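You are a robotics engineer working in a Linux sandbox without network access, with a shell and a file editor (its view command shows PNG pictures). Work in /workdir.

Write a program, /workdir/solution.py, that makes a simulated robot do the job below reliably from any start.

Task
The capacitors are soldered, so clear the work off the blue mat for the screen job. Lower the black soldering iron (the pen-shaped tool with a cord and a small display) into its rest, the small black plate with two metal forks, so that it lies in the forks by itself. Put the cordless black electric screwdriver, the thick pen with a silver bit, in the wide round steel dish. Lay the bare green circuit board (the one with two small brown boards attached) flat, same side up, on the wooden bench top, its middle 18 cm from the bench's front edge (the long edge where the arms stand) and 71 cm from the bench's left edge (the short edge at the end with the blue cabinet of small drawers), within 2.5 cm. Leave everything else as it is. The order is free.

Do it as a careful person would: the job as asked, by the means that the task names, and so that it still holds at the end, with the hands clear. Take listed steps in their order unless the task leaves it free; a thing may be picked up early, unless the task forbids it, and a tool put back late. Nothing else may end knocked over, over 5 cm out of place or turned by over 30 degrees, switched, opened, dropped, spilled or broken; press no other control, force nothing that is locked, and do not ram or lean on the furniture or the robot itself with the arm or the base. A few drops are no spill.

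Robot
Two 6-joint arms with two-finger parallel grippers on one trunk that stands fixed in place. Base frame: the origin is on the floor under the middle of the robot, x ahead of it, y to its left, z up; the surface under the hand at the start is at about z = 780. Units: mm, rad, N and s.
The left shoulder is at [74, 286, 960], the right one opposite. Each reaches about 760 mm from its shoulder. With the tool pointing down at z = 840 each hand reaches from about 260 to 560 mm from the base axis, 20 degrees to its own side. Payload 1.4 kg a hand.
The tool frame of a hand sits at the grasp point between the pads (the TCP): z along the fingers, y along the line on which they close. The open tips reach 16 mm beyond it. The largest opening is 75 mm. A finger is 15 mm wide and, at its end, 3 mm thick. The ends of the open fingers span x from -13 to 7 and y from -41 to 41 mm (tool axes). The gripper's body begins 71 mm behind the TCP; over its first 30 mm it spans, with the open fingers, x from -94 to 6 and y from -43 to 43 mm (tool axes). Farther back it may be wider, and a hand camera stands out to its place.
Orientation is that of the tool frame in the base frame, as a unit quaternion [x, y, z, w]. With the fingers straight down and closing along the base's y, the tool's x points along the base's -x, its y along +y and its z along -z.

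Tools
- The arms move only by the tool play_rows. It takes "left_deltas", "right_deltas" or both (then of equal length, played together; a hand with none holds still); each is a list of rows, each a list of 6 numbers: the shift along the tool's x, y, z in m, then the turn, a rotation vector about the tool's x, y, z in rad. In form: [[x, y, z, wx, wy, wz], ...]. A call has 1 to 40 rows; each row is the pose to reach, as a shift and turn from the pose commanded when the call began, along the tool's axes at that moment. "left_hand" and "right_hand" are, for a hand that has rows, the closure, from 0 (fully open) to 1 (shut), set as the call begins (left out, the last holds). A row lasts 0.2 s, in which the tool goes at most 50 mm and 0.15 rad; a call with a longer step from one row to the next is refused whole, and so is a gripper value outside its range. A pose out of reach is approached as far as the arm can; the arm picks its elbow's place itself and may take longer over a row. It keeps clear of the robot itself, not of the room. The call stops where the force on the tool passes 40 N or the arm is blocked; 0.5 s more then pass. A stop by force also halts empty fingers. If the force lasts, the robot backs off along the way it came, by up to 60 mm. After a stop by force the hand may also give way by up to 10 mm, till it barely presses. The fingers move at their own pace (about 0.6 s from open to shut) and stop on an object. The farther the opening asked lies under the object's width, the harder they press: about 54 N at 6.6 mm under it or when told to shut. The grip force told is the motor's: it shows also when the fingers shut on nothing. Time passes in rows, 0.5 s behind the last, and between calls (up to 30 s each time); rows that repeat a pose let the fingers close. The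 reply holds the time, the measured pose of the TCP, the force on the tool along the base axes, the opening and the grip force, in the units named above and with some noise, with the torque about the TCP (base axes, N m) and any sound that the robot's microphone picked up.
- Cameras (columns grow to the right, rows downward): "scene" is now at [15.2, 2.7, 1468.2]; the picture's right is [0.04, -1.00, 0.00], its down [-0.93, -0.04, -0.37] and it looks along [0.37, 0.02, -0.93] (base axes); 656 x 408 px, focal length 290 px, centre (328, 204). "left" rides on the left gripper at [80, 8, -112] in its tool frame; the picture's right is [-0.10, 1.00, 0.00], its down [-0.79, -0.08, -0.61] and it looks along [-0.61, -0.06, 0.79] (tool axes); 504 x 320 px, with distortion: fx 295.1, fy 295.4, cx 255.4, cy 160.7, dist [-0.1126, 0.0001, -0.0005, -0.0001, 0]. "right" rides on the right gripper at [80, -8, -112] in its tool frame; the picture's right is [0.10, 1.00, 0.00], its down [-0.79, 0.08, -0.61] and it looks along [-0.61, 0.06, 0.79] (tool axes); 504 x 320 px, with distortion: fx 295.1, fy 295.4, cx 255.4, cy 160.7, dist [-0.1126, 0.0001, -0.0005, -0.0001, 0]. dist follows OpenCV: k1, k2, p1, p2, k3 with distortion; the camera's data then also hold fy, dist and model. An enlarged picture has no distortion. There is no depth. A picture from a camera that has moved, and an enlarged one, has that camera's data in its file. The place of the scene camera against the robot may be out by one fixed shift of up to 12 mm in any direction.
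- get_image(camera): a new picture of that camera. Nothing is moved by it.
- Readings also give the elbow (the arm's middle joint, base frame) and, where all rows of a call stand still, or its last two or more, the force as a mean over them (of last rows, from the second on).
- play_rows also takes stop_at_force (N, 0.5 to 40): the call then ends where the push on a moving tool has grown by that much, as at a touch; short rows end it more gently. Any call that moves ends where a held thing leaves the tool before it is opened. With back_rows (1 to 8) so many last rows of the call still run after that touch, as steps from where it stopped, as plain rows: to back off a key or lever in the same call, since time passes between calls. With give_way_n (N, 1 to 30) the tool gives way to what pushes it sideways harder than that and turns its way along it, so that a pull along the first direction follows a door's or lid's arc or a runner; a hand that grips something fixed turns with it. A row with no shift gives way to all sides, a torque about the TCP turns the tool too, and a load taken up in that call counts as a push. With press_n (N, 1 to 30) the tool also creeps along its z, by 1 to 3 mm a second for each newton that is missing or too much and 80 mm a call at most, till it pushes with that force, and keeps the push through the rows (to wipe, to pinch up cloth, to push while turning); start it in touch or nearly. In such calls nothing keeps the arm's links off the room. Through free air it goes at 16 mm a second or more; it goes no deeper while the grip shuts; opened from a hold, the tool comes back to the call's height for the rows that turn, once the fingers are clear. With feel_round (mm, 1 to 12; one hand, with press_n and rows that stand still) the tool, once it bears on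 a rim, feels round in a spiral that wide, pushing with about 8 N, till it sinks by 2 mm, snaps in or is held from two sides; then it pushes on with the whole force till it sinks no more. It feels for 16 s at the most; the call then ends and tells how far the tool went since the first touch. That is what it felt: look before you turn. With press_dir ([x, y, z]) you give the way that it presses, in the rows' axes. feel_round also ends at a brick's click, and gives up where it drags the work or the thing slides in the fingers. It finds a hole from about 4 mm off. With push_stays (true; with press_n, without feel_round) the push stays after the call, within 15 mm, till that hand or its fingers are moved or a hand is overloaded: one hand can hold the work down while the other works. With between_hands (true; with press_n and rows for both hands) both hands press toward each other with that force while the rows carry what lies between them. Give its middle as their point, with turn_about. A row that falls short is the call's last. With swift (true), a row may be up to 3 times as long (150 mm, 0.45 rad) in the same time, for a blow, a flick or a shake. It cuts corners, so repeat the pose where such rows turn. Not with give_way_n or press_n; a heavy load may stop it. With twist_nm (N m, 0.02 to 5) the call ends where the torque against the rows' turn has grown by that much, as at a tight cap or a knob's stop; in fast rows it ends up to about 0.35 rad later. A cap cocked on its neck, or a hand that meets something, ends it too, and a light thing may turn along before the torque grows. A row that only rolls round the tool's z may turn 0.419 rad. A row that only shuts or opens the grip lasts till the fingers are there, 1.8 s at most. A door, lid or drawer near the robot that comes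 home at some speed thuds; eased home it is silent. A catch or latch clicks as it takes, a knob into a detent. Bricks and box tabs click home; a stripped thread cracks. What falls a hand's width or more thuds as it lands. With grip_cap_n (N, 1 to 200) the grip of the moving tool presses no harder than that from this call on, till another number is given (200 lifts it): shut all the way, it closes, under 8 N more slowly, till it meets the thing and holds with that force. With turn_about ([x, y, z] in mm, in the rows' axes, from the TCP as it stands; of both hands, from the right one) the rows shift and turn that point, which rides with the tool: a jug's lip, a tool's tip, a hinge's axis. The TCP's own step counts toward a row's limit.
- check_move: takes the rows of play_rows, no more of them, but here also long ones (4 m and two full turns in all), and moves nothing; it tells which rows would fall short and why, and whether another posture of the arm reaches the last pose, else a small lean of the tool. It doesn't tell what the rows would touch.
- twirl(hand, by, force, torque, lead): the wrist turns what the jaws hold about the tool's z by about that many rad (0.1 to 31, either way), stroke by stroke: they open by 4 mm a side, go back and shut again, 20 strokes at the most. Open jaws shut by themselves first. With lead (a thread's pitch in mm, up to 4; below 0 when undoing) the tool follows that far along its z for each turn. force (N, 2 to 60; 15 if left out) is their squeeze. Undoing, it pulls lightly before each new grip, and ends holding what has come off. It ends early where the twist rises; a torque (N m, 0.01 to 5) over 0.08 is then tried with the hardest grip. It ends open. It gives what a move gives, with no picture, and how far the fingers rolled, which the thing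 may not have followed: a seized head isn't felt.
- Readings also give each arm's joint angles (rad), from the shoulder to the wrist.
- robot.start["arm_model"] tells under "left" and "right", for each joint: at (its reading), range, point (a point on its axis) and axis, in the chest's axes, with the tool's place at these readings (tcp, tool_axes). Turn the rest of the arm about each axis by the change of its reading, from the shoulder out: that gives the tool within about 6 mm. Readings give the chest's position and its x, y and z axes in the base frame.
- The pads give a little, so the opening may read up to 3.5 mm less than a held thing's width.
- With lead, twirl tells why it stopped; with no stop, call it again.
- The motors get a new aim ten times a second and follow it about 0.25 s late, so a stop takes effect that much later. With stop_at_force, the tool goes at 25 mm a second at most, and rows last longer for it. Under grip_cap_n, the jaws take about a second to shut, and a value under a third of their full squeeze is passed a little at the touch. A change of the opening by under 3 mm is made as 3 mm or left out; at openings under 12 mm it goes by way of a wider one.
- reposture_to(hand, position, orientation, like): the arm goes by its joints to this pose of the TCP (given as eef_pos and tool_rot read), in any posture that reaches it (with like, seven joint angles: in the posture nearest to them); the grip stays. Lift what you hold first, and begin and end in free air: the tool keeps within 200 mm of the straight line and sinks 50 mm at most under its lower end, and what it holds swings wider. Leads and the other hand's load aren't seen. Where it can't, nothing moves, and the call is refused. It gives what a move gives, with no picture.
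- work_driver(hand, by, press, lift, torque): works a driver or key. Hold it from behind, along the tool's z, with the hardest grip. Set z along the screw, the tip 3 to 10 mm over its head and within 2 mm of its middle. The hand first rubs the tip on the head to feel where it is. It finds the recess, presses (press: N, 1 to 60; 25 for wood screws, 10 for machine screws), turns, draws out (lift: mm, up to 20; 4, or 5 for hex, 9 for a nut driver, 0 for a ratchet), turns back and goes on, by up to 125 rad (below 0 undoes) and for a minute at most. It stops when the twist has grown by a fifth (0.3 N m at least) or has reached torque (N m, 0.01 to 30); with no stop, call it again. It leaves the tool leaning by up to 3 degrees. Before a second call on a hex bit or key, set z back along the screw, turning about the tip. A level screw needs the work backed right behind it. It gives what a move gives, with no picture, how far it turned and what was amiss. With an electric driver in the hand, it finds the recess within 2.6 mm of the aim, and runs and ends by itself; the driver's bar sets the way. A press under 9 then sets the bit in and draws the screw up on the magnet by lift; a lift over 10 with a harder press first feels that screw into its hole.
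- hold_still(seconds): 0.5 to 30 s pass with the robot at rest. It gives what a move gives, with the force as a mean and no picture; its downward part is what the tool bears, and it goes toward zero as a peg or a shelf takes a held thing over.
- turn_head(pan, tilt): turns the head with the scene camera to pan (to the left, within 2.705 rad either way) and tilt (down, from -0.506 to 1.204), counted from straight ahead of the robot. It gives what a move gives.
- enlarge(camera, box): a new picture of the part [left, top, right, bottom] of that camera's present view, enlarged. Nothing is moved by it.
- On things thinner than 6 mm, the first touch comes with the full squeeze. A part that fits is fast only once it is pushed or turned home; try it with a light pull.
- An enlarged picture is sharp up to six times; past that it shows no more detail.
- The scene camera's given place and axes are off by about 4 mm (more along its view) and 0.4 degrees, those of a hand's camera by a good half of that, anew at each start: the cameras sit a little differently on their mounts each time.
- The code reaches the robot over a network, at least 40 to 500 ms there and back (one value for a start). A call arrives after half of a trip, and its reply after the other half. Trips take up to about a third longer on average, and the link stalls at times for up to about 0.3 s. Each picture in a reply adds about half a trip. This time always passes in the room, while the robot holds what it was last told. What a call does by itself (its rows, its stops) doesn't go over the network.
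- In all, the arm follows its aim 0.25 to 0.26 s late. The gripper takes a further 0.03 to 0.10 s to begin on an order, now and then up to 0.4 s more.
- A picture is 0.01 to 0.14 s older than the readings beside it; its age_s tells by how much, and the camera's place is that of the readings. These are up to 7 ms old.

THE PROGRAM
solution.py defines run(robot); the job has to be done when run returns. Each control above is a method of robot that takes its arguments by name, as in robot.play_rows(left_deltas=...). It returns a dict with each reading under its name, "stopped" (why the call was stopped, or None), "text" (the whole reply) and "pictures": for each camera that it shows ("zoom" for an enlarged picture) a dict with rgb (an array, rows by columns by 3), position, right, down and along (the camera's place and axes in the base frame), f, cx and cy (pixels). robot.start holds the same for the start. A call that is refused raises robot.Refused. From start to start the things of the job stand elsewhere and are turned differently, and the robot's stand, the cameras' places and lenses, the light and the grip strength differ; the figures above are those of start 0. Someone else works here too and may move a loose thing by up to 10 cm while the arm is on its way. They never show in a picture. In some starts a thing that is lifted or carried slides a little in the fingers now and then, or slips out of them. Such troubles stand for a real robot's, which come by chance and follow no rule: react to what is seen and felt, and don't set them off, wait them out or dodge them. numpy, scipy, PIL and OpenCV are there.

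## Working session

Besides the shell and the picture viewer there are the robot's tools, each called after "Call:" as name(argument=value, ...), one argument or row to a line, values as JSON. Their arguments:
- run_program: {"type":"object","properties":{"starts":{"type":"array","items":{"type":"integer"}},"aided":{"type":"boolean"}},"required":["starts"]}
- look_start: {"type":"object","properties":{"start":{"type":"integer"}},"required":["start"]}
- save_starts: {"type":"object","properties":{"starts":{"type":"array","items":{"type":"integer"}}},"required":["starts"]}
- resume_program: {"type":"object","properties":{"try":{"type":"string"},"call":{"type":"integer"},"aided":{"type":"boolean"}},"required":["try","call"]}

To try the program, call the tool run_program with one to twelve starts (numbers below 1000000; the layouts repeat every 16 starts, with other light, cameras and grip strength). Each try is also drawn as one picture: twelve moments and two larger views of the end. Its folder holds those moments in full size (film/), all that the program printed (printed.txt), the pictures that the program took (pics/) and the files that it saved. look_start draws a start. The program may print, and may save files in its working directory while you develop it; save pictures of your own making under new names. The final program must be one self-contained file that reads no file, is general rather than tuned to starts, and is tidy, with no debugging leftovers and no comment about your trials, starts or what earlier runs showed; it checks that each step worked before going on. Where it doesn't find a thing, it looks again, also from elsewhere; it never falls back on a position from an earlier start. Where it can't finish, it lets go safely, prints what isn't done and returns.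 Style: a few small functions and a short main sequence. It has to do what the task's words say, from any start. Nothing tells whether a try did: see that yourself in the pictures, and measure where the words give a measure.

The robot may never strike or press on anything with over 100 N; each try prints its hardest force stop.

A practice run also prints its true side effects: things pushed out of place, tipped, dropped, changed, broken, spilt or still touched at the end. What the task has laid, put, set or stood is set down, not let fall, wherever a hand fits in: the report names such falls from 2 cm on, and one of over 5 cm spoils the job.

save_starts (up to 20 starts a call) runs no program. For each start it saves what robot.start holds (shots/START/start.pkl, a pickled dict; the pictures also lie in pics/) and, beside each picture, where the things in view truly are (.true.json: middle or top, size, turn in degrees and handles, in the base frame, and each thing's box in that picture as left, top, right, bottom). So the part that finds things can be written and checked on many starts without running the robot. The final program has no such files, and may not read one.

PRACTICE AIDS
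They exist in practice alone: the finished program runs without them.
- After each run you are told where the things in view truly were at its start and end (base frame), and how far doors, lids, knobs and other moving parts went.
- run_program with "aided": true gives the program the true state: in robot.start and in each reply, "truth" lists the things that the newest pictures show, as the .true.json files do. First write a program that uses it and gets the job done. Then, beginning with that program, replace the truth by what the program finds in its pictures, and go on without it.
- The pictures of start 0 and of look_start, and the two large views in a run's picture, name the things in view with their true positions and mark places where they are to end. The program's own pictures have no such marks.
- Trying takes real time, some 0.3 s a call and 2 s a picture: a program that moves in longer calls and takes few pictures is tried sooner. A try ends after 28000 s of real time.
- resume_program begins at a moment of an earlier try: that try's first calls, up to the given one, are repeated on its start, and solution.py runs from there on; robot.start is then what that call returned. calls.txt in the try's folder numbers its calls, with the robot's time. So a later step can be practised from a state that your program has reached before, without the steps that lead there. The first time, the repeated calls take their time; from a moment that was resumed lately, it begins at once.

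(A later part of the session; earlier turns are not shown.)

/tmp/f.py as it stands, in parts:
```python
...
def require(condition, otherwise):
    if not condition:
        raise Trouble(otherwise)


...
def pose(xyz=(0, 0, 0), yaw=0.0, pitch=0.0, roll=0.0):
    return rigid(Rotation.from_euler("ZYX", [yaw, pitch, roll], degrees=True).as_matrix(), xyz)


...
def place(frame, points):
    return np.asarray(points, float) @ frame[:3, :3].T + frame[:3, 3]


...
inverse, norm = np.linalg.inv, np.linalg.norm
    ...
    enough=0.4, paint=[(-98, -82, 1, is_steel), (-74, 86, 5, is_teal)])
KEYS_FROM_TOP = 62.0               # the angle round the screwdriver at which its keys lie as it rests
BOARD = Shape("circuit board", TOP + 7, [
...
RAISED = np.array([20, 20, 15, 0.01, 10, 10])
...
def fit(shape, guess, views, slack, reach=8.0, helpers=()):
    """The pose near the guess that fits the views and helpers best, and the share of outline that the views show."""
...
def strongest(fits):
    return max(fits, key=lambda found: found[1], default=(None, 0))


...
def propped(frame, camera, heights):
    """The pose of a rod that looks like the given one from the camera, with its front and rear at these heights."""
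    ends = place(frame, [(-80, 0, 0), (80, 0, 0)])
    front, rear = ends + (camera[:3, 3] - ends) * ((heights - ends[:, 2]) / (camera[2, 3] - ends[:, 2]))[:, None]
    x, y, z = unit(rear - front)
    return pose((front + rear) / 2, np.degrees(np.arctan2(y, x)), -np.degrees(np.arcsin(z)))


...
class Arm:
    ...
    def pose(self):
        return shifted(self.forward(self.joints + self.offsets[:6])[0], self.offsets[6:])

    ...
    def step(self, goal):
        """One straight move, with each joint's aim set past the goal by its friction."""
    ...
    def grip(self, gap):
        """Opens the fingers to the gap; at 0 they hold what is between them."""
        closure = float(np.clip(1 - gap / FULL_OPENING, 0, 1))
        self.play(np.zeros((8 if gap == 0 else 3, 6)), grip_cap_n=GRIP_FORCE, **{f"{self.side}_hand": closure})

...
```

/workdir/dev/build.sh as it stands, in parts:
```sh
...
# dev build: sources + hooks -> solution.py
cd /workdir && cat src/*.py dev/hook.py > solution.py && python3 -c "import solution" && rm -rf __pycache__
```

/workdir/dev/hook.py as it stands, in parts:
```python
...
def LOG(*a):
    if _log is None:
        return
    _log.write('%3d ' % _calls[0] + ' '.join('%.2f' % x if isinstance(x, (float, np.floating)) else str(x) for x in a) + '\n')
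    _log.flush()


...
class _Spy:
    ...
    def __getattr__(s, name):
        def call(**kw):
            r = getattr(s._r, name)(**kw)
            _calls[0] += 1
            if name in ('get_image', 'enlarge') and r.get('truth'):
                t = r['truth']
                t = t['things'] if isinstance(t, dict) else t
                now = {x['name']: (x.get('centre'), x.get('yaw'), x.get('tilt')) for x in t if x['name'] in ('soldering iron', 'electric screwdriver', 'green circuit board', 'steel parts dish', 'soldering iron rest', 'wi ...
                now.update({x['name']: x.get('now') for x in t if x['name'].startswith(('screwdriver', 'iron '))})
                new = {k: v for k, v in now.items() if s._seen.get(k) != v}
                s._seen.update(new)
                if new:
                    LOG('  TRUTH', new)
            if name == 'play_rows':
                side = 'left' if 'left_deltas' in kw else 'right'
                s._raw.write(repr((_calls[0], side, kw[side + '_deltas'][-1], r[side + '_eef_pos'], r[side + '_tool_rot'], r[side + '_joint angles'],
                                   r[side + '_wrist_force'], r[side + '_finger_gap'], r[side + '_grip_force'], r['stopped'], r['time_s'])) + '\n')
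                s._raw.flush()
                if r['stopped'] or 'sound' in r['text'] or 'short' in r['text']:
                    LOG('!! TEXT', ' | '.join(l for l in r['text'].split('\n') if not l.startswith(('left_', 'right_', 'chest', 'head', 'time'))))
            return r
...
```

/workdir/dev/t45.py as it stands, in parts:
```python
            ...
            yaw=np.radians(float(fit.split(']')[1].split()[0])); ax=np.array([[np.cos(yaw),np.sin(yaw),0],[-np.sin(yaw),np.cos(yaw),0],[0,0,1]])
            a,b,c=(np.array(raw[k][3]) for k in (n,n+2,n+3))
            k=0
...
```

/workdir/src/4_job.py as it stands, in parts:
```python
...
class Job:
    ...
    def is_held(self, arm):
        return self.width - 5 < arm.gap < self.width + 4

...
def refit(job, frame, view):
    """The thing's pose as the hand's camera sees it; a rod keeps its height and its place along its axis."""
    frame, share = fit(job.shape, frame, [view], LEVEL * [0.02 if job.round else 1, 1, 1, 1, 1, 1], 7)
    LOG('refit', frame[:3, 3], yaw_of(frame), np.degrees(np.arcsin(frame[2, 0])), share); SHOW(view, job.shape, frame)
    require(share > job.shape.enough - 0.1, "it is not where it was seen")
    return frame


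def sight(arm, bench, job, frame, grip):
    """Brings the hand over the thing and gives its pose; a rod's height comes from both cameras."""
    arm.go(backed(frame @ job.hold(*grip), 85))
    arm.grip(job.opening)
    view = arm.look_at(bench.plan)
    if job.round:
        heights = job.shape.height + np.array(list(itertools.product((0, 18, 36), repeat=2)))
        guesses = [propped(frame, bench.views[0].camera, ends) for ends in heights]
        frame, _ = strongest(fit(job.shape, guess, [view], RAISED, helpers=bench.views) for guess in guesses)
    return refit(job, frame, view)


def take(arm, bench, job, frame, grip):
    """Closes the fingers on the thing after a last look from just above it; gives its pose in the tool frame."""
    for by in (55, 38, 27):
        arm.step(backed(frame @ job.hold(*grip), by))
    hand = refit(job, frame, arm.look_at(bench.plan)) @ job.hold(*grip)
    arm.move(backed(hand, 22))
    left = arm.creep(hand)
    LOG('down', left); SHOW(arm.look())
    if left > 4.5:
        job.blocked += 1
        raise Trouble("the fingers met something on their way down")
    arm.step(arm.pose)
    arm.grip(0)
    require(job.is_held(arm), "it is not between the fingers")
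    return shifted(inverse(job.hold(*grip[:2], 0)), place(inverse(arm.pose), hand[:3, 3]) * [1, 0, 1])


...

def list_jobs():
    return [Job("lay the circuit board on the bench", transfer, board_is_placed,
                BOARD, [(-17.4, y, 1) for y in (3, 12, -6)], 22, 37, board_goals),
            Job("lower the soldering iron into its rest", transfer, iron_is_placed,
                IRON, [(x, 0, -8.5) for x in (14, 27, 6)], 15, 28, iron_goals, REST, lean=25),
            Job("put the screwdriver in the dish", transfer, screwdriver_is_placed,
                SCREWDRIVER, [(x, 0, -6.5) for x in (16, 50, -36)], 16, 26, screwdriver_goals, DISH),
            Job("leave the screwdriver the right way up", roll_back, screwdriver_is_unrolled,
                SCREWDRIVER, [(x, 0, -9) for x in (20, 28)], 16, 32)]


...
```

```bash
cd /workdir; python3 - <<'E'
p='src/4_job.py'
s=open(p).read()
def rep(a,b):
    global s
    assert s.count(a)==1,(s.count(a),a)
    s=s.replace(a,b)
rep('''        frame, _ = strongest(fit(job.shape, guess, [view], RAISED, helpers=bench.views) for guess in guesses)
    return refit(job, frame, view)
''','''        raised, _ = strongest(fit(job.shape, guess, [view], RAISED, helpers=bench.views) for guess in guesses)
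        LOG('raised', raised[:3, 3], place(raised, ENDS)[:, 2], frame[:3, 3])
        if place(raised, ENDS)[:, 2].max() > job.shape.height + 3:
            frame = raised
    return refit(job, frame, view)
''')
rep('''    """Brings the hand over the thing and gives its pose; a rod's height comes from both cameras."""''',
    '''    """Brings the hand over the thing and gives its pose; both cameras together tell whether a rod lies raised."""''')
rep('''    arm.step(arm.pose)
    arm.grip(0)
    require(job.is_held(arm), "it is not between the fingers")
''','''    arm.grip(0)
    require(job.is_held(arm), "it is not between the fingers")
''')
rep('for x in (16, 50, -36)]','for x in (20, -42, 50)]')
rep('for x in (20, 28)]','for x in (25, 32)]')
rep('''def list_jobs():
''','''def list_jobs():
    """The board is held by its cartridge slot, the iron by its handle and the screwdriver clear of its keys."""
''')
open(p,'w').write(s)
p='src/1_see.py'
s=open(p).read()
rep('''    ends = place(frame, [(-80, 0, 0), (80, 0, 0)])
''','''    ends = place(frame, ENDS)
''')
rep('''KEYS_FROM_TOP = 62.0 ''','''ENDS = [(-80, 0, 0), (80, 0, 0)]   # near the front and the rear of either rod
KEYS_FROM_TOP = 62.0 ''')
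open(p,'w').write(s)
p='dev/hook.py'
s=open(p).read()
rep('''                new = {k: v''','''                sd = [x for x in t if x['name'] == 'electric screwdriver']
                if sd and sd[0]['tilt'] == 0:
                    fr = inverse(pose(sd[0]['centre'], sd[0]['yaw']))
                    now.update({x['name'] + ' at': str(place(fr, x['centre'])) + str(x.get('size')) for x in t if x['name'].startswith('screwdriver') and 'key' in x['name']})
                new = {k: v''')
open(p,'w').write(s)
E
sed -i 's/a,b,c=(np.array(raw\[k\]\[3\]) for k in (n,n+2,n+3))/a,b,c=(np.array(raw[k][3]) for k in (n,n+2,n+2))/' dev/t45.py
dev/build.sh; python3 dev/final.py /tmp/f.py
```

```text
1105 lines; longest 120
```

Call:
run_program(
  starts=[78,86,73,79,81,82,87,93],
  aided=true,
)

```text
start 78: the program ran to its end; ended at 234 s after 158 calls; force stops 0; side effects: none; picture: runs/028_start78/film.png
truly, at the start (base frame, mm): soldering iron middle [519.0, -50.0, 797.0], turned -89.0 degrees; soldering iron cradle top [410.0, -170.0, 806.0], turned -90.0 degrees; electric screwdriver middle [552.0, -74.0, 790.0], turned -135.0 degrees; steel parts dish middle [263.0, 2.0, 801.0], turned 89.0 degrees; green circuit board middle [560.0, 87.0, 789.0], turned -55.0 degrees; workbench front strip top [305.0, 50.0, 780.0], turned -90.0 degrees; soldering iron rest middle [410.0, -170.0, 802.0], turned -90.0 degrees; brown power board middle [491.0, 115.0, 792.0], turned to -0.0 degrees (shut -12.0, open 35.0); four-wire ribbon middle [508.0, 121.0, 788.0], turned to 0.0 degrees (shut -35.0, open 5.0); wire nippers middle [582.0, -105.0, 786.0], turned -90.0 degrees; brown headphone board middle [520.0, 152.0, 786.0], turned to 0.0 degrees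 (shut -30.0, open 30.0); nippers handle middle [598.0, -141.0, 788.0], turned to -0.0 degrees (shut 0.0, open 21.0); narrow sorting mat middle [610.0, -226.0, 782.0], turned -90.0 degrees; tester key middle [495.0, 316.0, 807.0], slid to -0.0 (shut 0.0, open 2.0); volume wheel middle [591.0, 108.0, 790.0], turned to -0.0 degrees (shut 0.0, open 240.0); tester spring contact middle [476.0, 365.0, 790.0], slid to -0.0 (shut 0.0, open 2.0)
truly, at the end (base frame, mm): soldering iron middle [411.0, -141.0, 812.0], turned -90.0 degrees; soldering iron cradle top [410.0, -170.0, 806.0], turned -90.0 degrees; electric screwdriver middle [285.0, 16.0, 821.0], turned -149.0 degrees; steel parts dish middle [263.0, 2.0, 801.0], turned 89.0 degrees; green circuit board middle [362.0, 194.0, 787.0], turned -55.0 degrees; workbench front strip top [305.0, 50.0, 780.0], turned -90.0 degrees; old 10 F capacitor c9 middle [271.0, 247.0, 789.0], turned -50.0 degrees; old 100 F capacitor c10 middle [304.0, 251.0, 785.0], turned -77.0 degrees; old 100 F capacitor c8 middle [287.0, 228.0, 792.0], turned -50.0 degrees; brown headphone board middle [328.0, 260.0, 784.0], turned to 20.9 degrees (shut -30.0, open 30.0); old 100 F capacitor c11 middle [308.0, 244.0, 785.0], turned -74.0 degrees; brown power board middle [293.0, 222.0, 790.0], turned to 0.0 degrees (shut -12.0, open 35.0); old 33 F capacitor c7 middle [297.0, 217.0, 790.0], turned -50.0 degrees; four-wire ribbon middle [315.0, 229.0, 786.0], turned to -9.7 degrees (shut -35.0, open 5.0); solder wire dispenser middle [476.0, 494.0, 788.0], turned -87.0 degrees; case screw middle [486.0, -360.0, 782.0], turned 180.0 degrees
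truly, parts that move: brown power board turns from -12 (shut) to 35 (open) degrees: -0 at the start, -0 to -0 on the way, 0 at the end; four-wire ribbon turns from -35 (shut) to 5 (open) degrees: 0 at the start, -9.7 to 0 on the way, -9.7 at the end; brown headphone board turns from -30 (shut) to 30 (open) degrees: 0 at the start, 0 to 20.9 on the way, 20.9 at the end; nippers handle turns from 0 (shut) to 21 (open) degrees: -0 at the start, -0 to -0 on the way, -0 at the end; tester key slides from 0 (shut) to 2 (open) mm: -0 at the start, -0 to -0 on the way, -0 at the end; volume wheel turns from 0 (shut) to 240 (open) degrees: -0 at the start, -0 to -0 on the way, 0 at the end; tester spring contact slides from 0 (shut) to 2 (open) mm: -0 at the start, -0 to -0 on the way, -0 at the end; handheld battery drawer slides from 0 (shut) to 58 (open) mm: 0.1 at the start, 0.1 to 0.1 on the way, 0.1 at the end

start 86: the program ran to its end; ended at 316 s after 196 calls; force stops 0; side effects: none; picture: runs/028_start86/film.png
truly, at the start (base frame, mm): soldering iron middle [569.0, -100.0, 797.0], turned -89.0 degrees; soldering iron cradle top [460.0, -220.0, 806.0], turned -90.0 degrees; electric screwdriver middle [602.0, -124.0, 790.0], turned -135.0 degrees; steel parts dish middle [305.0, -57.0, 801.0], turned -98.0 degrees; green circuit board middle [610.0, 37.0, 789.0], turned -55.0 degrees; workbench front strip top [355.0, 0.0, 780.0], turned -90.0 degrees; soldering iron rest middle [460.0, -220.0, 802.0], turned -90.0 degrees; brown power board middle [541.0, 65.0, 792.0], turned to -0.0 degrees (shut -12.0, open 35.0); four-wire ribbon middle [558.0, 71.0, 788.0], turned to 0.0 degrees (shut -35.0, open 5.0); brown headphone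 board middle [570.0, 102.0, 786.0], turned to 0.0 degrees (shut -30.0, open 30.0); wire nippers middle [632.0, -155.0, 786.0], turned -90.0 degrees; tester key middle [545.0, 266.0, 807.0], slid to -0.0 (shut 0.0, open 2.0); nippers handle middle [648.0, -191.0, 788.0], turned to -0.0 degrees (shut 0.0, open 21.0); narrow sorting mat middle [660.0, -276.0, 782.0], turned -90.0 degrees; handheld battery drawer middle [590.0, -482.0, 788.0], slid to 0.1 (shut 0.0, open 58.0); volume wheel middle [641.0, 58.0, 790.0], turned to -0.0 degrees (shut 0.0, open 240.0)
truly, at the end (base frame, mm): soldering iron middle [461.0, -192.0, 812.0], turned -90.0 degrees; soldering iron cradle top [460.0, -220.0, 806.0], turned -90.0 degrees; electric screwdriver middle [326.0, -35.0, 821.0], turned -135.0 degrees; steel parts dish middle [305.0, -57.0, 801.0], turned -98.0 degrees; green circuit board middle [405.0, 134.0, 787.0], turned -53.0 degrees; workbench front strip top [355.0, 0.0, 780.0], turned -90.0 degrees; brown headphone board middle [368.0, 198.0, 784.0], turned to 4.2 degrees (shut -30.0, open 30.0); solder wire dispenser middle [526.0, 444.0, 788.0], turned -87.0 degrees; brown power board middle [336.0, 160.0, 790.0], turned to 0.1 degrees (shut -12.0, open 35.0); four-wire ribbon middle [355.0, 168.0, 786.0], turned to -6.0 degrees (shut -35.0, open 5.0); old 33 F capacitor c7 middle [339.0, 155.0, 790.0], turned -47.0 degrees; tweezers leg middle [513.0, 642.0, 783.0], turned to -0.0 degrees (shut 0.0, open 4.0); tweezers middle [518.0, 631.0, 783.0], turned -86.0 degrees
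truly, parts that move: brown power board turns from -12 (shut) to 35 (open) degrees: -0 at the start, -0 to 0.1 on the way, 0.1 at the end; four-wire ribbon turns from -35 (shut) to 5 (open) degrees: 0 at the start, -6 to 0 on the way, -6 at the end; brown headphone board turns from -30 (shut) to 30 (open) degrees: 0 at the start, 0 to 4.2 on the way, 4.2 at the end; tester key slides from 0 (shut) to 2 (open) mm: -0 at the start, -0 to -0 on the way, -0 at the end; nippers handle turns from 0 (shut) to 21 (open) degrees: -0 at the start, -0 to -0 on the way, -0 at the end; handheld battery drawer slides from 0 (shut) to 58 (open) mm: 0.1 at the start, 0.1 to 0.1 on the way, 0.1 at the end; volume wheel turns from 0 (shut) to 240 (open) degrees: -0 at the start, -0 to -0 on the way, 0 at the end; desoldering gun switch turns from -12 (shut) to 12 (open) degrees: -12 at the start, -12 to -12 on the way, -12 at the end
Could not lay the circuit board on the bench yet: the move was stopped (stopped in row 4 (right hand): the held thing left the tool; the commanded pose is now the measured one).

start 73: the program ran to its end; ended at 479 s after 312 calls; force stops 0; side effects: none; picture: runs/028_start73/film.png
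truly, at the start (base frame, mm): soldering iron middle [519.0, -50.0, 797.0], turned -89.0 degrees; soldering iron cradle top [410.0, -170.0, 806.0], turned -90.0 degrees; electric screwdriver middle [552.0, -74.0, 790.0], turned -135.0 degrees; steel parts dish middle [282.0, 16.0, 801.0], turned -95.0 degrees; green circuit board middle [560.0, 87.0, 789.0], turned -55.0 degrees; workbench front strip top [305.0, 50.0, 780.0], turned -90.0 degrees; soldering iron rest middle [410.0, -170.0, 802.0], turned -90.0 degrees; brown power board middle [491.0, 115.0, 792.0], turned to -0.0 degrees (shut -12.0, open 35.0); four-wire ribbon middle [508.0, 121.0, 788.0], turned to 0.0 degrees (shut -35.0, open 5.0); brown headphone board middle [520.0, 152.0, 786.0], turned to 0.0 degrees (shut -30.0, open 30.0); tester key middle [495.0, 316.0, 807.0], slid to -0.0 (shut 0.0, open 2.0); wire nippers middle [582.0, -105.0, 786.0], turned -90.0 degrees; tester spring contact middle [476.0, 365.0, 790.0], slid to -0.0 (shut 0.0, open 2.0); volume wheel middle [591.0, 108.0, 790.0], turned to -0.0 degrees (shut 0.0, open 240.0); parts tester middle [514.0, 340.0, 793.0], turned -90.0 degrees; nippers handle middle [598.0, -141.0, 788.0], turned to -0.0 degrees (shut 0.0, open 21.0)
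truly, at the end (base frame, mm): soldering iron middle [411.0, -144.0, 812.0], turned -91.0 degrees; soldering iron cradle top [410.0, -170.0, 806.0], turned -90.0 degrees; electric screwdriver middle [297.0, 40.0, 821.0], turned -136.0 degrees; steel parts dish middle [283.0, 16.0, 801.0], turned -93.0 degrees; green circuit board middle [365.0, 192.0, 787.0], turned -56.0 degrees; workbench front strip top [305.0, 50.0, 780.0], turned -90.0 degrees; old 10 F capacitor c9 middle [275.0, 247.0, 789.0], turned -51.0 degrees; old 100 F capacitor c10 middle [303.0, 249.0, 785.0], turned -72.0 degrees; brown headphone board middle [326.0, 259.0, 784.0], turned to 17.2 degrees (shut -30.0, open 30.0); old 100 F capacitor c11 middle [307.0, 243.0, 785.0], turned -73.0 degrees; old 100 F capacitor c8 middle [291.0, 228.0, 792.0], turned -51.0 degrees; brown power board middle [297.0, 221.0, 790.0], turned to -0.7 degrees (shut -12.0, open 35.0); four-wire ribbon middle [316.0, 227.0, 786.0], turned to -3.9 degrees (shut -35.0, open 5.0); old 33 F capacitor c7 middle [300.0, 216.0, 790.0], turned -51.0 degrees; solder wire dispenser middle [476.0, 494.0, 788.0], turned -87.0 degrees; iron temperature key middle [410.0, -219.0, 817.0], slid to -0.0 (shut 0.0, open 1.0)
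truly, parts that move: brown power board turns from -12 (shut) to 35 (open) degrees: -0 at the start, -0.8 to -0 on the way, -0.7 at the end; four-wire ribbon turns from -35 (shut) to 5 (open) degrees: 0 at the start, -3.9 to 0.4 on the way, -3.9 at the end; brown headphone board turns from -30 (shut) to 30 (open) degrees: 0 at the start, -0.2 to 17.2 on the way, 17.2 at the end; tester key slides from 0 (shut) to 2 (open) mm: -0 at the start, -0 to -0 on the way, -0 at the end; tester spring contact slides from 0 (shut) to 2 (open) mm: -0 at the start, -0 to -0 on the way, -0 at the end; volume wheel turns from 0 (shut) to 240 (open) degrees: -0 at the start, -0 to -0 on the way, 0 at the end; nippers handle turns from 0 (shut) to 21 (open) degrees: -0 at the start, -0 to -0 on the way, -0 at the end; handheld battery drawer slides from 0 (shut) to 58 (open) mm: 0.1 at the start, 0.1 to 0.1 on the way, 0.1 at the end
Could not lay the circuit board on the bench yet: the move was stopped (stopped in row 4 (left hand): the held thing left the tool; the commanded pose is now the measured one).
Could not put the screwdriver in the dish yet: the move was stopped (stopped in row 6 (right hand): the held thing left the tool; the commanded pose is now the measured one).
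Could not put the screwdriver in the dish yet: the fingers met something on their way down.

start 79: the program ran to its end; ended at 293 s after 193 calls; force stops 0; side effects: none; picture: runs/028_start79/film.png
truly, at the start (base frame, mm): soldering iron middle [519.0, -100.0, 797.0], turned -89.0 degrees; soldering iron cradle top [410.0, -220.0, 806.0], turned -90.0 degrees; electric screwdriver middle [552.0, -124.0, 790.0], turned -135.0 degrees; steel parts dish middle [285.0, -35.0, 801.0], turned 165.0 degrees; green circuit board middle [560.0, 37.0, 789.0], turned -55.0 degrees; workbench front strip top [305.0, 0.0, 780.0], turned -90.0 degrees; soldering iron rest middle [410.0, -220.0, 802.0], turned -90.0 degrees; brown power board middle [491.0, 65.0, 792.0], turned to -0.0 degrees (shut -12.0, open 35.0); four-wire ribbon middle [508.0, 71.0, 788.0], turned to 0.0 degrees (shut -35.0, open 5.0); brown headphone board middle [520.0, 102.0, 786.0], turned to 0.0 degrees (shut -30.0, open 30.0); wire nippers middle [582.0, -155.0, 786.0], turned -90.0 degrees; tester key middle [495.0, 266.0, 807.0], slid to -0.0 (shut 0.0, open 2.0); nippers handle middle [598.0, -191.0, 788.0], turned to -0.0 degrees (shut 0.0, open 21.0); tester spring contact middle [476.0, 315.0, 790.0], slid to -0.0 (shut 0.0, open 2.0); volume wheel middle [591.0, 58.0, 790.0], turned to -0.0 degrees (shut 0.0, open 240.0); narrow sorting mat middle [610.0, -276.0, 782.0], turned -90.0 degrees
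truly, at the end (base frame, mm): soldering iron middle [411.0, -189.0, 812.0], turned -90.0 degrees; soldering iron cradle top [410.0, -220.0, 806.0], turned -90.0 degrees; electric screwdriver middle [307.0, -14.0, 821.0], turned -135.0 degrees; steel parts dish middle [285.0, -35.0, 801.0], turned 165.0 degrees; green circuit board middle [362.0, 140.0, 787.0], turned -48.0 degrees; workbench front strip top [305.0, 0.0, 780.0], turned -90.0 degrees; iron temperature key middle [412.0, -264.0, 817.0], slid to -0.0 (shut 0.0, open 1.0); solder wire dispenser middle [476.0, 444.0, 788.0], turned -87.0 degrees; old 10 F capacitor c9 middle [266.0, 183.0, 789.0], turned -45.0 degrees; old 100 F capacitor c10 middle [295.0, 192.0, 785.0], turned -62.0 degrees; case screw middle [486.0, -410.0, 782.0], turned 180.0 degrees; brown headphone board middle [319.0, 200.0, 784.0], turned to 7.3 degrees (shut -30.0, open 30.0); tweezers leg middle [463.0, 642.0, 783.0], turned to -0.0 degrees (shut 0.0, open 4.0); old 100 F capacitor c11 middle [298.0, 185.0, 785.0], turned -77.0 degrees; tweezers middle [468.0, 631.0, 783.0], turned -86.0 degrees; old 100 F capacitor c8 middle [284.0, 166.0, 792.0], turned -45.0 degrees
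truly, parts that move: brown power board turns from -12 (shut) to 35 (open) degrees: -0 at the start, -3 to -0 on the way, -2.8 at the end; four-wire ribbon turns from -35 (shut) to 5 (open) degrees: 0 at the start, -6.9 to 0 on the way, -6.9 at the end; brown headphone board turns from -30 (shut) to 30 (open) degrees: 0 at the start, 0 to 7.3 on the way, 7.3 at the end; tester key slides from 0 (shut) to 2 (open) mm: -0 at the start, -0 to -0 on the way, -0 at the end; nippers handle turns from 0 (shut) to 21 (open) degrees: -0 at the start, -0 to -0 on the way, -0 at the end; tester spring contact slides from 0 (shut) to 2 (open) mm: -0 at the start, -0 to -0 on the way, -0 at the end; volume wheel turns from 0 (shut) to 240 (open) degrees: -0 at the start, -0 to -0 on the way, 0 at the end; handheld battery drawer slides from 0 (shut) to 58 (open) mm: 0.1 at the start, 0.1 to 0.1 on the way, 0.1 at the end
Could not lay the circuit board on the bench yet: the move was stopped (stopped in row 5 (right hand): the held thing left the tool; the commanded pose is now the measured one).

start 81: the program ran to its end; ended at 227 s after 155 calls; force stops 0; side effects: none; picture: runs/028_start81/film.png
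truly, at the start (base frame, mm): soldering iron middle [519.0, -50.0, 797.0], turned -89.0 degrees; soldering iron cradle top [410.0, -170.0, 806.0], turned -90.0 degrees; electric screwdriver middle [552.0, -74.0, 790.0], turned -135.0 degrees; steel parts dish middle [265.0, 17.0, 801.0], turned 162.0 degrees; green circuit board middle [560.0, 87.0, 789.0], turned -55.0 degrees; workbench front strip top [305.0, 50.0, 780.0], turned -90.0 degrees; soldering iron rest middle [410.0, -170.0, 802.0], turned -90.0 degrees; brown power board middle [491.0, 115.0, 792.0], turned to -0.0 degrees (shut -12.0, open 35.0); four-wire ribbon middle [508.0, 121.0, 788.0], turned to 0.0 degrees (shut -35.0, open 5.0); brown headphone board middle [520.0, 152.0, 786.0], turned to 0.0 degrees (shut -30.0, open 30.0); wire nippers middle [582.0, -105.0, 786.0], turned -90.0 degrees; nippers handle middle [598.0, -141.0, 788.0], turned to -0.0 degrees (shut 0.0, open 21.0); tester key middle [495.0, 316.0, 807.0], slid to -0.0 (shut 0.0, open 2.0); narrow sorting mat middle [610.0, -226.0, 782.0], turned -90.0 degrees; volume wheel middle [591.0, 108.0, 790.0], turned to -0.0 degrees (shut 0.0, open 240.0); tester spring contact middle [476.0, 365.0, 790.0], slid to -0.0 (shut 0.0, open 2.0)
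truly, at the end (base frame, mm): soldering iron middle [410.0, -144.0, 812.0], turned -92.0 degrees; soldering iron cradle top [410.0, -170.0, 806.0], turned -90.0 degrees; electric screwdriver middle [285.0, 38.0, 821.0], turned -135.0 degrees; steel parts dish middle [265.0, 17.0, 801.0], turned 162.0 degrees; green circuit board middle [367.0, 191.0, 787.0], turned -56.0 degrees; old 10 F capacitor c9 middle [276.0, 245.0, 789.0], turned -50.0 degrees; old 100 F capacitor c10 middle [301.0, 253.0, 785.0], turned -77.0 degrees; old 100 F capacitor c11 middle [303.0, 246.0, 785.0], turned -76.0 degrees; old 100 F capacitor c8 middle [292.0, 226.0, 792.0], turned -50.0 degrees; brown headphone board middle [326.0, 256.0, 784.0], turned to -4.8 degrees (shut -30.0, open 30.0); brown power board middle [298.0, 220.0, 790.0], turned to 0.0 degrees (shut -12.0, open 35.0); old 33 F capacitor c7 middle [302.0, 215.0, 790.0], turned -50.0 degrees; four-wire ribbon middle [315.0, 226.0, 786.0], turned to 1.9 degrees (shut -35.0, open 5.0); solder wire dispenser middle [476.0, 494.0, 788.0], turned -87.0 degrees; old 100 F capacitor c5 middle [378.0, 201.0, 786.0], turned -56.0 degrees; old 10 F capacitor c4 middle [337.0, 171.0, 786.0], turned -56.0 degrees
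truly, parts that move: brown power board turns from -12 (shut) to 35 (open) degrees: -0 at the start, -0 to -0 on the way, 0 at the end; four-wire ribbon turns from -35 (shut) to 5 (open) degrees: 0 at the start, -0.5 to 2.5 on the way, 1.9 at the end; brown headphone board turns from -30 (shut) to 30 (open) degrees: 0 at the start, -5.3 to 0 on the way, -4.8 at the end; nippers handle turns from 0 (shut) to 21 (open) degrees: -0 at the start, -0 to -0 on the way, -0 at the end; tester key slides from 0 (shut) to 2 (open) mm: -0 at the start, -0 to -0 on the way, -0 at the end; volume wheel turns from 0 (shut) to 240 (open) degrees: -0 at the start, -0 to -0 on the way, 0 at the end; tester spring contact slides from 0 (shut) to 2 (open) mm: -0 at the start, -0 to -0 on the way, -0 at the end; handheld battery drawer slides from 0 (shut) to 58 (open) mm: 0.1 at the start, 0.1 to 0.1 on the way, 0.1 at the end

start 82: the program ran to its end; ended at 227 s after 161 calls; force stops 0; side effects: none; picture: runs/028_start82/film.png
truly, at the start (base frame, mm): soldering iron middle [519.0, -50.0, 797.0], turned -89.0 degrees; soldering iron cradle top [410.0, -170.0, 806.0], turned -90.0 degrees; electric screwdriver middle [552.0, -74.0, 790.0], turned -135.0 degrees; steel parts dish middle [259.0, -62.0, 801.0], turned 135.0 degrees; green circuit board middle [560.0, 87.0, 789.0], turned -55.0 degrees; workbench front strip top [305.0, 50.0, 780.0], turned -90.0 degrees; soldering iron rest middle [410.0, -170.0, 802.0], turned -90.0 degrees; brown power board middle [491.0, 115.0, 792.0], turned to -0.0 degrees (shut -12.0, open 35.0); four-wire ribbon middle [508.0, 121.0, 788.0], turned to 0.0 degrees (shut -35.0, open 5.0); brown headphone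 board middle [520.0, 152.0, 786.0], turned to 0.0 degrees (shut -30.0, open 30.0); wire nippers middle [582.0, -105.0, 786.0], turned -90.0 degrees; nippers handle middle [598.0, -141.0, 788.0], turned to -0.0 degrees (shut 0.0, open 21.0); narrow sorting mat middle [610.0, -226.0, 782.0], turned -90.0 degrees; volume wheel middle [591.0, 108.0, 790.0], turned to -0.0 degrees (shut 0.0, open 240.0); tester key middle [495.0, 316.0, 807.0], slid to -0.0 (shut 0.0, open 2.0); tester spring contact middle [476.0, 365.0, 790.0], slid to -0.0 (shut 0.0, open 2.0)
truly, at the end (base frame, mm): soldering iron middle [409.0, -144.0, 812.0], turned -90.0 degrees; soldering iron cradle top [410.0, -170.0, 806.0], turned -90.0 degrees; electric screwdriver middle [276.0, -34.0, 821.0], turned -119.0 degrees; steel parts dish middle [259.0, -62.0, 801.0], turned 135.0 degrees; green circuit board middle [366.0, 194.0, 787.0], turned -55.0 degrees; workbench front strip top [305.0, 50.0, 780.0], turned -90.0 degrees; old 10 F capacitor c9 middle [275.0, 247.0, 789.0], turned -50.0 degrees; old 100 F capacitor c10 middle [309.0, 253.0, 785.0], turned -82.0 degrees; old 100 F capacitor c8 middle [291.0, 229.0, 792.0], turned -50.0 degrees; old 100 F capacitor c11 middle [312.0, 246.0, 785.0], turned -82.0 degrees; brown headphone board middle [333.0, 259.0, 784.0], turned to 14.1 degrees (shut -30.0, open 30.0); brown power board middle [297.0, 222.0, 790.0], turned to -0.9 degrees (shut -12.0, open 35.0); old 33 F capacitor c7 middle [301.0, 217.0, 790.0], turned -50.0 degrees; four-wire ribbon middle [319.0, 229.0, 786.0], turned to -10.8 degrees (shut -35.0, open 5.0); solder wire dispenser middle [476.0, 494.0, 788.0], turned -87.0 degrees; old 100 F capacitor c5 middle [377.0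, 205.0, 786.0], turned -54.0 degrees
truly, parts that move: brown power board turns from -12 (shut) to 35 (open) degrees: -0 at the start, -0.9 to -0 on the way, -0.9 at the end; four-wire ribbon turns from -35 (shut) to 5 (open) degrees: 0 at the start, -10.8 to 0.2 on the way, -10.8 at the end; brown headphone board turns from -30 (shut) to 30 (open) degrees: 0 at the start, -3.8 to 14.1 on the way, 14.1 at the end; nippers handle turns from 0 (shut) to 21 (open) degrees: -0 at the start, -0 to -0 on the way, -0 at the end; volume wheel turns from 0 (shut) to 240 (open) degrees: -0 at the start, -0 to -0 on the way, 0 at the end; tester key slides from 0 (shut) to 2 (open) mm: -0 at the start, -0 to -0 on the way, -0 at the end; tester spring contact slides from 0 (shut) to 2 (open) mm: -0 at the start, -0 to -0 on the way, -0 at the end; handheld battery drawer slides from 0 (shut) to 58 (open) mm: 0.1 at the start, 0.1 to 0.1 on the way, 0.1 at the end

start 87: the program ran to its end; ended at 253 s after 160 calls; force stops 0; side effects: none; picture: runs/028_start87/film.png
truly, at the start (base frame, mm): soldering iron middle [519.0, 0.0, 797.0], turned -89.0 degrees; soldering iron cradle top [410.0, -120.0, 806.0], turned -90.0 degrees; electric screwdriver middle [552.0, -24.0, 790.0], turned -135.0 degrees; steel parts dish middle [261.0, -20.0, 801.0], turned 85.0 degrees; green circuit board middle [560.0, 137.0, 789.0], turned -55.0 degrees; workbench front strip top [305.0, 100.0, 780.0], turned -90.0 degrees; soldering iron rest middle [410.0, -120.0, 802.0], turned -90.0 degrees; brown power board middle [491.0, 165.0, 792.0], turned to -0.0 degrees (shut -12.0, open 35.0); four-wire ribbon middle [508.0, 171.0, 788.0], turned to 0.0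 degrees (shut -35.0, open 5.0); brown headphone board middle [520.0, 202.0, 786.0], turned to 0.0 degrees (shut -30.0, open 30.0); wire nippers middle [582.0, -55.0, 786.0], turned -90.0 degrees; nippers handle middle [598.0, -91.0, 788.0], turned to -0.0 degrees (shut 0.0, open 21.0); volume wheel middle [591.0, 158.0, 790.0], turned to -0.0 degrees (shut 0.0, open 240.0); tester key middle [495.0, 366.0, 807.0], slid to -0.0 (shut 0.0, open 2.0); narrow sorting mat middle [610.0, -176.0, 782.0], turned -90.0 degrees; tester spring contact middle [476.0, 415.0, 790.0], slid to -0.0 (shut 0.0, open 2.0)
truly, at the end (base frame, mm): soldering iron middle [410.0, -90.0, 812.0], turned -90.0 degrees; soldering iron cradle top [410.0, -120.0, 806.0], turned -90.0 degrees; electric screwdriver middle [278.0, 10.0, 822.0], turned -119.0 degrees; steel parts dish middle [261.0, -20.0, 801.0], turned 85.0 degrees; green circuit board middle [363.0, 243.0, 787.0], turned -56.0 degrees; workbench front strip top [305.0, 100.0, 780.0], turned -90.0 degrees; old 10 F capacitor c9 middle [271.0, 296.0, 789.0], turned -50.0 degrees; old 100 F capacitor c10 middle [299.0, 304.0, 785.0], turned -74.0 degrees; old 100 F capacitor c11 middle [301.0, 297.0, 785.0], turned -74.0 degrees; old 100 F capacitor c8 middle [288.0, 278.0, 792.0], turned -50.0 degrees; brown headphone board middle [324.0, 308.0, 784.0], turned to -0.1 degrees (shut -30.0, open 30.0); brown power board middle [294.0, 271.0, 790.0], turned to -0.0 degrees (shut -12.0, open 35.0); old 33 F capacitor c7 middle [297.0, 266.0, 790.0], turned -50.0 degrees; four-wire ribbon middle [312.0, 277.0, 786.0], turned to -0.5 degrees (shut -35.0, open 5.0); solder wire dispenser middle [476.0, 544.0, 788.0], turned -87.0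 degrees; old 10 F capacitor c4 middle [333.0, 222.0, 786.0], turned -56.0 degrees
truly, parts that move: brown power board turns from -12 (shut) to 35 (open) degrees: -0 at the start, -0 to -0 on the way, -0 at the end; four-wire ribbon turns from -35 (shut) to 5 (open) degrees: 0 at the start, -0.5 to 0.1 on the way, -0.5 at the end; brown headphone board turns from -30 (shut) to 30 (open) degrees: 0 at the start, -0.1 to 0 on the way, -0.1 at the end; nippers handle turns from 0 (shut) to 21 (open) degrees: -0 at the start, -0 to -0 on the way, -0 at the end; volume wheel turns from 0 (shut) to 240 (open) degrees: -0 at the start, -0 to -0 on the way, 0 at the end; tester key slides from 0 (shut) to 2 (open) mm: -0 at the start, -0 to -0 on the way, -0 at the end; tester spring contact slides from 0 (shut) to 2 (open) mm: -0 at the start, -0 to -0 on the way, -0 at the end; handheld battery drawer slides from 0 (shut) to 58 (open) mm: 0.1 at the start, 0.1 to 0.1 on the way, 0.1 at the end

start 93: the program ran to its end; ended at 241 s after 157 calls; force stops 0; side effects: none; picture: runs/028_start93/film.png
truly, at the start (base frame, mm): soldering iron middle [519.0, -100.0, 797.0], turned -89.0 degrees; soldering iron cradle top [410.0, -220.0, 806.0], turned -90.0 degrees; electric screwdriver middle [552.0, -124.0, 790.0], turned -135.0 degrees; steel parts dish middle [260.0, -73.0, 801.0], turned -20.0 degrees; green circuit board middle [560.0, 37.0, 789.0], turned -55.0 degrees; workbench front strip top [305.0, 0.0, 780.0], turned -90.0 degrees; soldering iron rest middle [410.0, -220.0, 802.0], turned -90.0 degrees; brown power board middle [491.0, 65.0, 792.0], turned to -0.0 degrees (shut -12.0, open 35.0); four-wire ribbon middle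 [508.0, 71.0, 788.0], turned to 0.0 degrees (shut -35.0, open 5.0); brown headphone board middle [520.0, 102.0, 786.0], turned to 0.0 degrees (shut -30.0, open 30.0); wire nippers middle [582.0, -155.0, 786.0], turned -90.0 degrees; nippers handle middle [598.0, -191.0, 788.0], turned to -0.0 degrees (shut 0.0, open 21.0); narrow sorting mat middle [610.0, -276.0, 782.0], turned -90.0 degrees; tester key middle [495.0, 266.0, 807.0], slid to -0.0 (shut 0.0, open 2.0); volume wheel middle [591.0, 58.0, 790.0], turned to -0.0 degrees (shut 0.0, open 240.0); handheld battery drawer middle [540.0, -482.0, 788.0], slid to 0.1 (shut 0.0, open 58.0)
truly, at the end (base frame, mm): soldering iron middle [409.0, -191.0, 812.0], turned -90.0 degrees; soldering iron cradle top [410.0, -220.0, 806.0], turned -90.0 degrees; electric screwdriver middle [279.0, -53.0, 821.0], turned -135.0 degrees; steel parts dish middle [260.0, -73.0, 801.0], turned -20.0 degrees; green circuit board middle [360.0, 134.0, 787.0], turned -55.0 degrees; workbench front strip top [305.0, 0.0, 780.0], turned -90.0 degrees; solder wire dispenser middle [476.0, 444.0, 788.0], turned -87.0 degrees; tweezers leg middle [463.0, 642.0, 783.0], turned to -0.0 degrees (shut 0.0, open 4.0); tweezers middle [468.0, 631.0, 783.0], turned -86.0 degrees; brown headphone board middle [323.0, 200.0, 784.0], turned to 5.3 degrees (shut -30.0, open 30.0); brown power board middle [291.0, 162.0, 790.0], turned to 0.0 degrees (shut -12.0, open 35.0); four-wire ribbon middle [310.0, 169.0, 786.0], turned to -3.7 degrees (shut -35.0, open 5.0); soldering iron rest middle [410.0, -220.0, 802.0], turned -90.0 degrees; handheld battery drawer middle [540.0, -482.0, 788.0], slid to 0.1 (shut 0.0, open 58.0); handheld back shell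 middle [540.0, -550.0, 803.0], turned -90.0 degrees
truly, parts that move: brown power board turns from -12 (shut) to 35 (open) degrees: -0 at the start, -0 to -0 on the way, 0 at the end; four-wire ribbon turns from -35 (shut) to 5 (open) degrees: 0 at the start, -3.7 to 0 on the way, -3.7 at the end; brown headphone board turns from -30 (shut) to 30 (open) degrees: 0 at the start, 0 to 5.3 on the way, 5.3 at the end; nippers handle turns from 0 (shut) to 21 (open) degrees: -0 at the start, -0 to -0 on the way, -0 at the end; tester key slides from 0 (shut) to 2 (open) mm: -0 at the start, -0 to -0 on the way, -0 at the end; volume wheel turns from 0 (shut) to 240 (open) degrees: -0 at the start, -0 to -0 on the way, 0 at the end; handheld battery drawer slides from 0 (shut) to 58 (open) mm: 0.1 at the start, 0.1 to 0.1 on the way, 0.1 at the end; tester spring contact slides from 0 (shut) to 2 (open) mm: -0 at the start, -0 to -0 on the way, -0 at the end
```

```bash
cd /workdir; python3 dev/sum.py runs/028_* | grep -v "lay\]\|lower\]" | cut -c1-170; grep -oh "'\(screwdriver\|iron\) [a-z ]*': [-0-9.]\+" runs/028_*/log.txt | sort | uniq -c; grep -oh "'screwdriver [a-z ]* at': '[^']*'" runs/028_*/log.txt | sort | uniq -c | head; python3 dev/t45.py runs/028_* | cut -c1-170; grep -h raised runs/028_*/log.txt; sed -n '/JOB put the screw/,$p' runs/028_start73/log.txt | grep -v "match\|check\|find [ci]\|seated\| step \|iron placed" | cut -c1-200 | head -48
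```

```text
028_start73 
  [put] 144 R0.36/180/13/0>-134 fit.55 180/13/0 fit.55 dn1.0 TROUBLE(slip) 
  [put] 182 R0.36/180/10/0>-136 fit.55 180/10/0 fit.58 dn9.0 TROUBLE(the fingers met something on their way down) 
  [put] 217 R0.36/180/22/0>-136 fit.59 180/22/0 fit.60 dn1.1 hand[-0,-0,0,0,0,-0].70 holder.00 put-3.80 roll-95/9.84 
  [leave] roll-95/9.84 x x fit.61 fit.69 dn1.4 roll-5/11.51 roll-5/11.51
028_start78 
  [put] x 112 R0.36/180/16/0>-149 fit.63 x 119 R0.36/180/16/0>-150 fit.59 dn1.2 hand[-0,0,-0,0,-0,-0].91 holder.00 put-0.10 roll0/8.59 roll0/8.59
028_start79 nomatch-0.03 nomatch0.23 
  [put] 145 R0.36/180/16/0>-135 fit.56 180/16/0 fit.56 dn1.5 hand[-0,-0,0,0,-0,-0].67 holder.00 put1.67 roll0/12.66 roll0/12.66
028_start81 nomatch0.24 
  [put] 110 R0.36/180/16/0>-134 fit.66 180/16/0 fit.67 dn0.9 hand[-0,-0,0,0,-0,-0].88 holder.97 put0.14 roll0/9.19 roll0/9.19
028_start82 
  [put] x x 111 R0.36/180/19/0>-120 fit.58 x x 119 R0.36/180/19/0>-120 fit.60 dn1.7 hand[-0,0,1,-0,1,-0].18 holder.70 put2.42 roll0/12.05 roll0/12.05
028_start86 nomatch0.03 
  [put] 146 R0.36/180/19/0>-134 fit.61 180/19/0 fit.60 dn3.1 hand[0,0,-0,0,-1,-0].98 holder.00 put-1.51 roll0/9.80 roll0/9.80
028_start87 
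  [put] x x 113 R0.36/180/25/0>-119 fit.60 x x 121 R0.36/180/22/0>-119 fit.63 dn0.9 hand[-0,0,0,0,-0,-0].48 holder.75 put1.12 roll0/10.56 roll0/10.56
028_start93 
  [put] 112 R0.36/180/13/0>-134 fit.59 180/13/0 fit.62 dn0.3 hand[-0,0,0,-0,-0,-0].85 holder.91 put0.14 roll0/11.52 roll0/11.52
      8 'iron heat key': -0.0
      8 'iron temperature key': -0.0
      8 'screwdriver bit': 0.0
      8 'screwdriver loosen key': -0.0
      8 'screwdriver tighten key': -0.0
      8 'screwdriver loosen key at': '[-3.5 -6.4  4. ]None'
      1 'screwdriver loosen key at': '[-4.2 -7.1  4. ]None'
      8 'screwdriver tighten key at': '[-17.   -7.1   4. ]None'
      1 'screwdriver tighten key at': '[-17.7  -6.4   4. ]None'
      1 'screwdriver tighten key at': '[-18.4  -7.1   4. ]None'
028_start73    ['180', '13', '0'] z 789.5 dn 1.04 reps 5 miss [-1.3  1.3  1.5] relax [ 0.5 -1.2 -0.1] close [0. 0. 0.] total [-0.8  0.1  1.4] F [6.0, 2.9, 4.7]
028_start73    ['180', '10', '0'] z 789.5 dn 9.04 reps 1 miss [ 0.9 -0.   4.4] relax [0.9 1.4 6.3] close [0. 0. 0.] total [ 1.8  1.3 10.7] F [1.6, 0.8, 5.3]
028_start73    ['180', '22', '0'] z 789.5 dn 1.06 reps 1 miss [-2.2  0.8  2. ] relax [-0.5  0.5  0.1] close [0. 0. 0.] total [-2.7  1.3  2.1] F [-6.0, -3.0, 0.1]
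028_start78    ['180', '16', '0'] z 789.5 dn 1.20 reps 2 miss [0.1 0.2 1.2] relax [-0.1 -0.9  0.1] close [0. 0. 0.] total [ 0.  -0.7  1.3] F [-2.3, -1.4, 2.1]
028_start79    ['180', '16', '0'] z 789.5 dn 1.49 reps 6 miss [0.1 1.5 1.4] relax [ 0.1 -1.8  0.4] close [0. 0. 0.] total [ 0.2 -0.4  1.8] F [-9.1, -2.0, 0.8]
028_start81    ['180', '16', '0'] z 789.5 dn 0.95 reps 2 miss [-1.8  1.3  1.4] relax [ 0.2 -1.2 -0.2] close [0. 0. 0.] total [-1.6  0.1  1.2] F [1.8, 1.3, 1.8]
028_start82    ['180', '19', '0'] z 789.5 dn 1.72 reps 6 miss [-0.2  0.8  1.9] relax [-0.8 -1.3 -0.3] close [0. 0. 0.] total [-1.  -0.6  1.6] F [7.3, 2.0, 5.2]
028_start86    ['180', '19', '0'] z 789.5 dn 3.13 reps 5 miss [-1.1  0.8  3.5] relax [ 0.1 -0.9  0.3] close [0. 0. 0.] total [-1.1 -0.1  3.8] F [-1.0, -0.1, -1.1]
028_start87    ['180', '22', '0'] z 789.5 dn 0.93 reps 2 miss [-2.2  1.2  1.6] relax [ 0.1 -0.5  0. ] close [0. 0. 0.] total [-2.1  0.7  1.6] F [1.1, 0.7, -0.1]
028_start93    ['180', '13', '0'] z 789.5 dn 0.35 reps 1 miss [-1.3  1.2  0.9] relax [ 0.1 -0.7  0.2] close [0. 0. 0.] total [-1.2  0.5  1.1] F [-1.9, -0.4, 2.5]
103 raised [515.  -47.6 797.6] [787.3 807.8] [521.2 -48.  789. ]
148 raised [548.7 -72.  788.7] [788.8 788.6] [548.2 -71.7 789.5]
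186 raised [538.4 -85.8 789.5] [787.9 791.2] [538.  -86.2 789.5]
221 raised [538.2 -85.9 789.7] [788.5 790.9] [538.1 -86.2 789.5]
274 raised [297.7  34.2 820. ] [836.6 803.3] [295.2  31.6 818.9]
 67 raised [526.4 -47.8 797.4] [787.3 807.5] [532.7 -48.1 789. ]
116 raised [560.9 -72.3 788. ] [787.7 788.3] [559.5 -72.5 789.5]
102 raised [ 516.2 -100.1  797.5] [787.3 807.6] [ 522.3 -101.5  789. ]
149 raised [ 550.9 -124.5  788.1] [787.7 788.6] [ 549.5 -124.6  789.5]
 67 raised [531.1 -41.  798. ] [787.5 808.4] [537.8 -41.2 789. ]
114 raised [566.4 -64.8 787.6] [786.5 788.7] [564.8 -64.7 789.5]
 67 raised [524.7 -47.6 797.6] [787.5 807.8] [531.1 -47.9 789. ]
115 raised [558.9 -71.7 788.9] [787.7 790. ] [558.2 -72.  789.5]
106 raised [576.3 -96.3 797.7] [787.1 808.4] [583.4 -97.8 789. ]
150 raised [ 612.  -120.3  786.3] [785.7 786.9] [ 608.9 -120.2  789.5]
 68 raised [517.3   7.6 797.8] [786.9 808.8] [523.6   8.4 789. ]
117 raised [553.3 -15.1 788.7] [790.  787.4] [550.9 -16.9 789.5]
 70 raised [524.9 -96.3 797.5] [787.2 807.8] [531.3 -97.9 789. ]
116 raised [ 559.6 -120.5  787.6] [786.9 788.3] [ 557.9 -120.4  789.5]
142 JOB put the screwdriver in the dish
142 find screwdriver [548.2 -71.7 789.5] -134.27 0.71
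144 choose right 0.36 180 13 0 [299.2  38.6 821.2] -134.27
147   grip 26 -> 27.70
148   locate right [ 0.1  0.9  1.2 -0.4  0.3  0. ]
148 raised [548.7 -72.  788.7] [788.8 788.6] [548.2 -71.7 789.5]
148 refit [549.1 -72.5 789.5] -134.86 0.00 0.55
150 choose right 0.36 180 13 0 [299.4  38.4 821.2] -134.86
154   locate right [ 0.9 -0.  -0.2  0.1  0.7  0. ]
154 refit [548.9 -72.3 789.5] -134.94 0.00 0.55
162 down 1.04
163   TRUTH {'wire nippers': ([583.0, -106.0, 786.0], -90.0, 2)}
164   grip 0 -> 15.10
166 !! TEXT right joints allow a turn about the tool's z of: [2.443, -1.745] | stopped in row 6 (right hand): the held thing left the tool; the commanded pose is now the measured one
168   grip 26 -> 25.90
172   TRUTH {'electric screwdriver': ([541.0, -88.0, 791.0], -137.0, 89)}
174 TROUBLE the move was stopped (stopped in row 6 (right hand): the held thing left the tool; the commanded pose is now the measured one)
180 JOB put the screwdriver in the dish
180 find steel dish [278.   16.9 780. ] 2.42 1.00
180 find screwdriver [538.  -86.2 789.5] -136.18 0.92
182 choose right 0.36 180 10 0 [299.9  38.  821.2] -136.18
185   grip 26 -> 25.90
186   locate right [-0.3  0.4 -0.  -0.1 -0.5 -0. ]
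186 raised [538.4 -85.8 789.5] [787.9 791.2] [538.  -86.2 789.5]
186 refit [538.  -86.2 789.5] -137.09 0.00 0.55
188 choose right 0.36 180 10 0 [300.2  37.6 821.2] -137.09
192   locate right [ 0.3 -0.4 -0.   0.2  0.2 -0. ]
192 refit [537.8 -85.8 789.5] -137.06 -0.00 0.58
202 down 9.04
209 TROUBLE the fingers met something on their way down
215 JOB put the screwdriver in the dish
215 find steel dish [277.9  16.9 780. ] 1.45 1.00
215 find screwdriver [538.1 -86.2 789.5] -136.17 0.89
217 choose right 0.36 180 22 0 [299.9  37.9 821.2] -136.17
220   grip 26 -> 25.90
221   locate right [-0.8  0.1  0.  -0.2 -0.2  0. ]
221 raised [538.2 -85.9 789.7] [788.5 790.9] [538.1 -86.2 789.5]
221 refit [537.9 -86.  789.5] -137.00 0.00 0.59
223 choose right 0.36 180 22 0 [300.2  37.6 821.2] -137.00
227   locate right [ 0.4 -0.6 -1.5  0.5  0.2  0.1]
227 refit [538.1 -86.2 789.5] -136.91 -0.00 0.60
235 down 1.06
237   grip 0 -> 15.10
241   TRUTH {'electric screwdriver': ([304.0, 34.0, 848.0], -137.0, 89)}
241   locate right [ 0.1 -1.  -2.9 -1.   0.1  0.1]
241 in hand [-0.2 -0.   0.2  0.   0.3 -0. ] 0.70
241 holder [ 1.5  1.7  0.  -0.   0.   0.2] 1.00
249 put down: height -3.80
```

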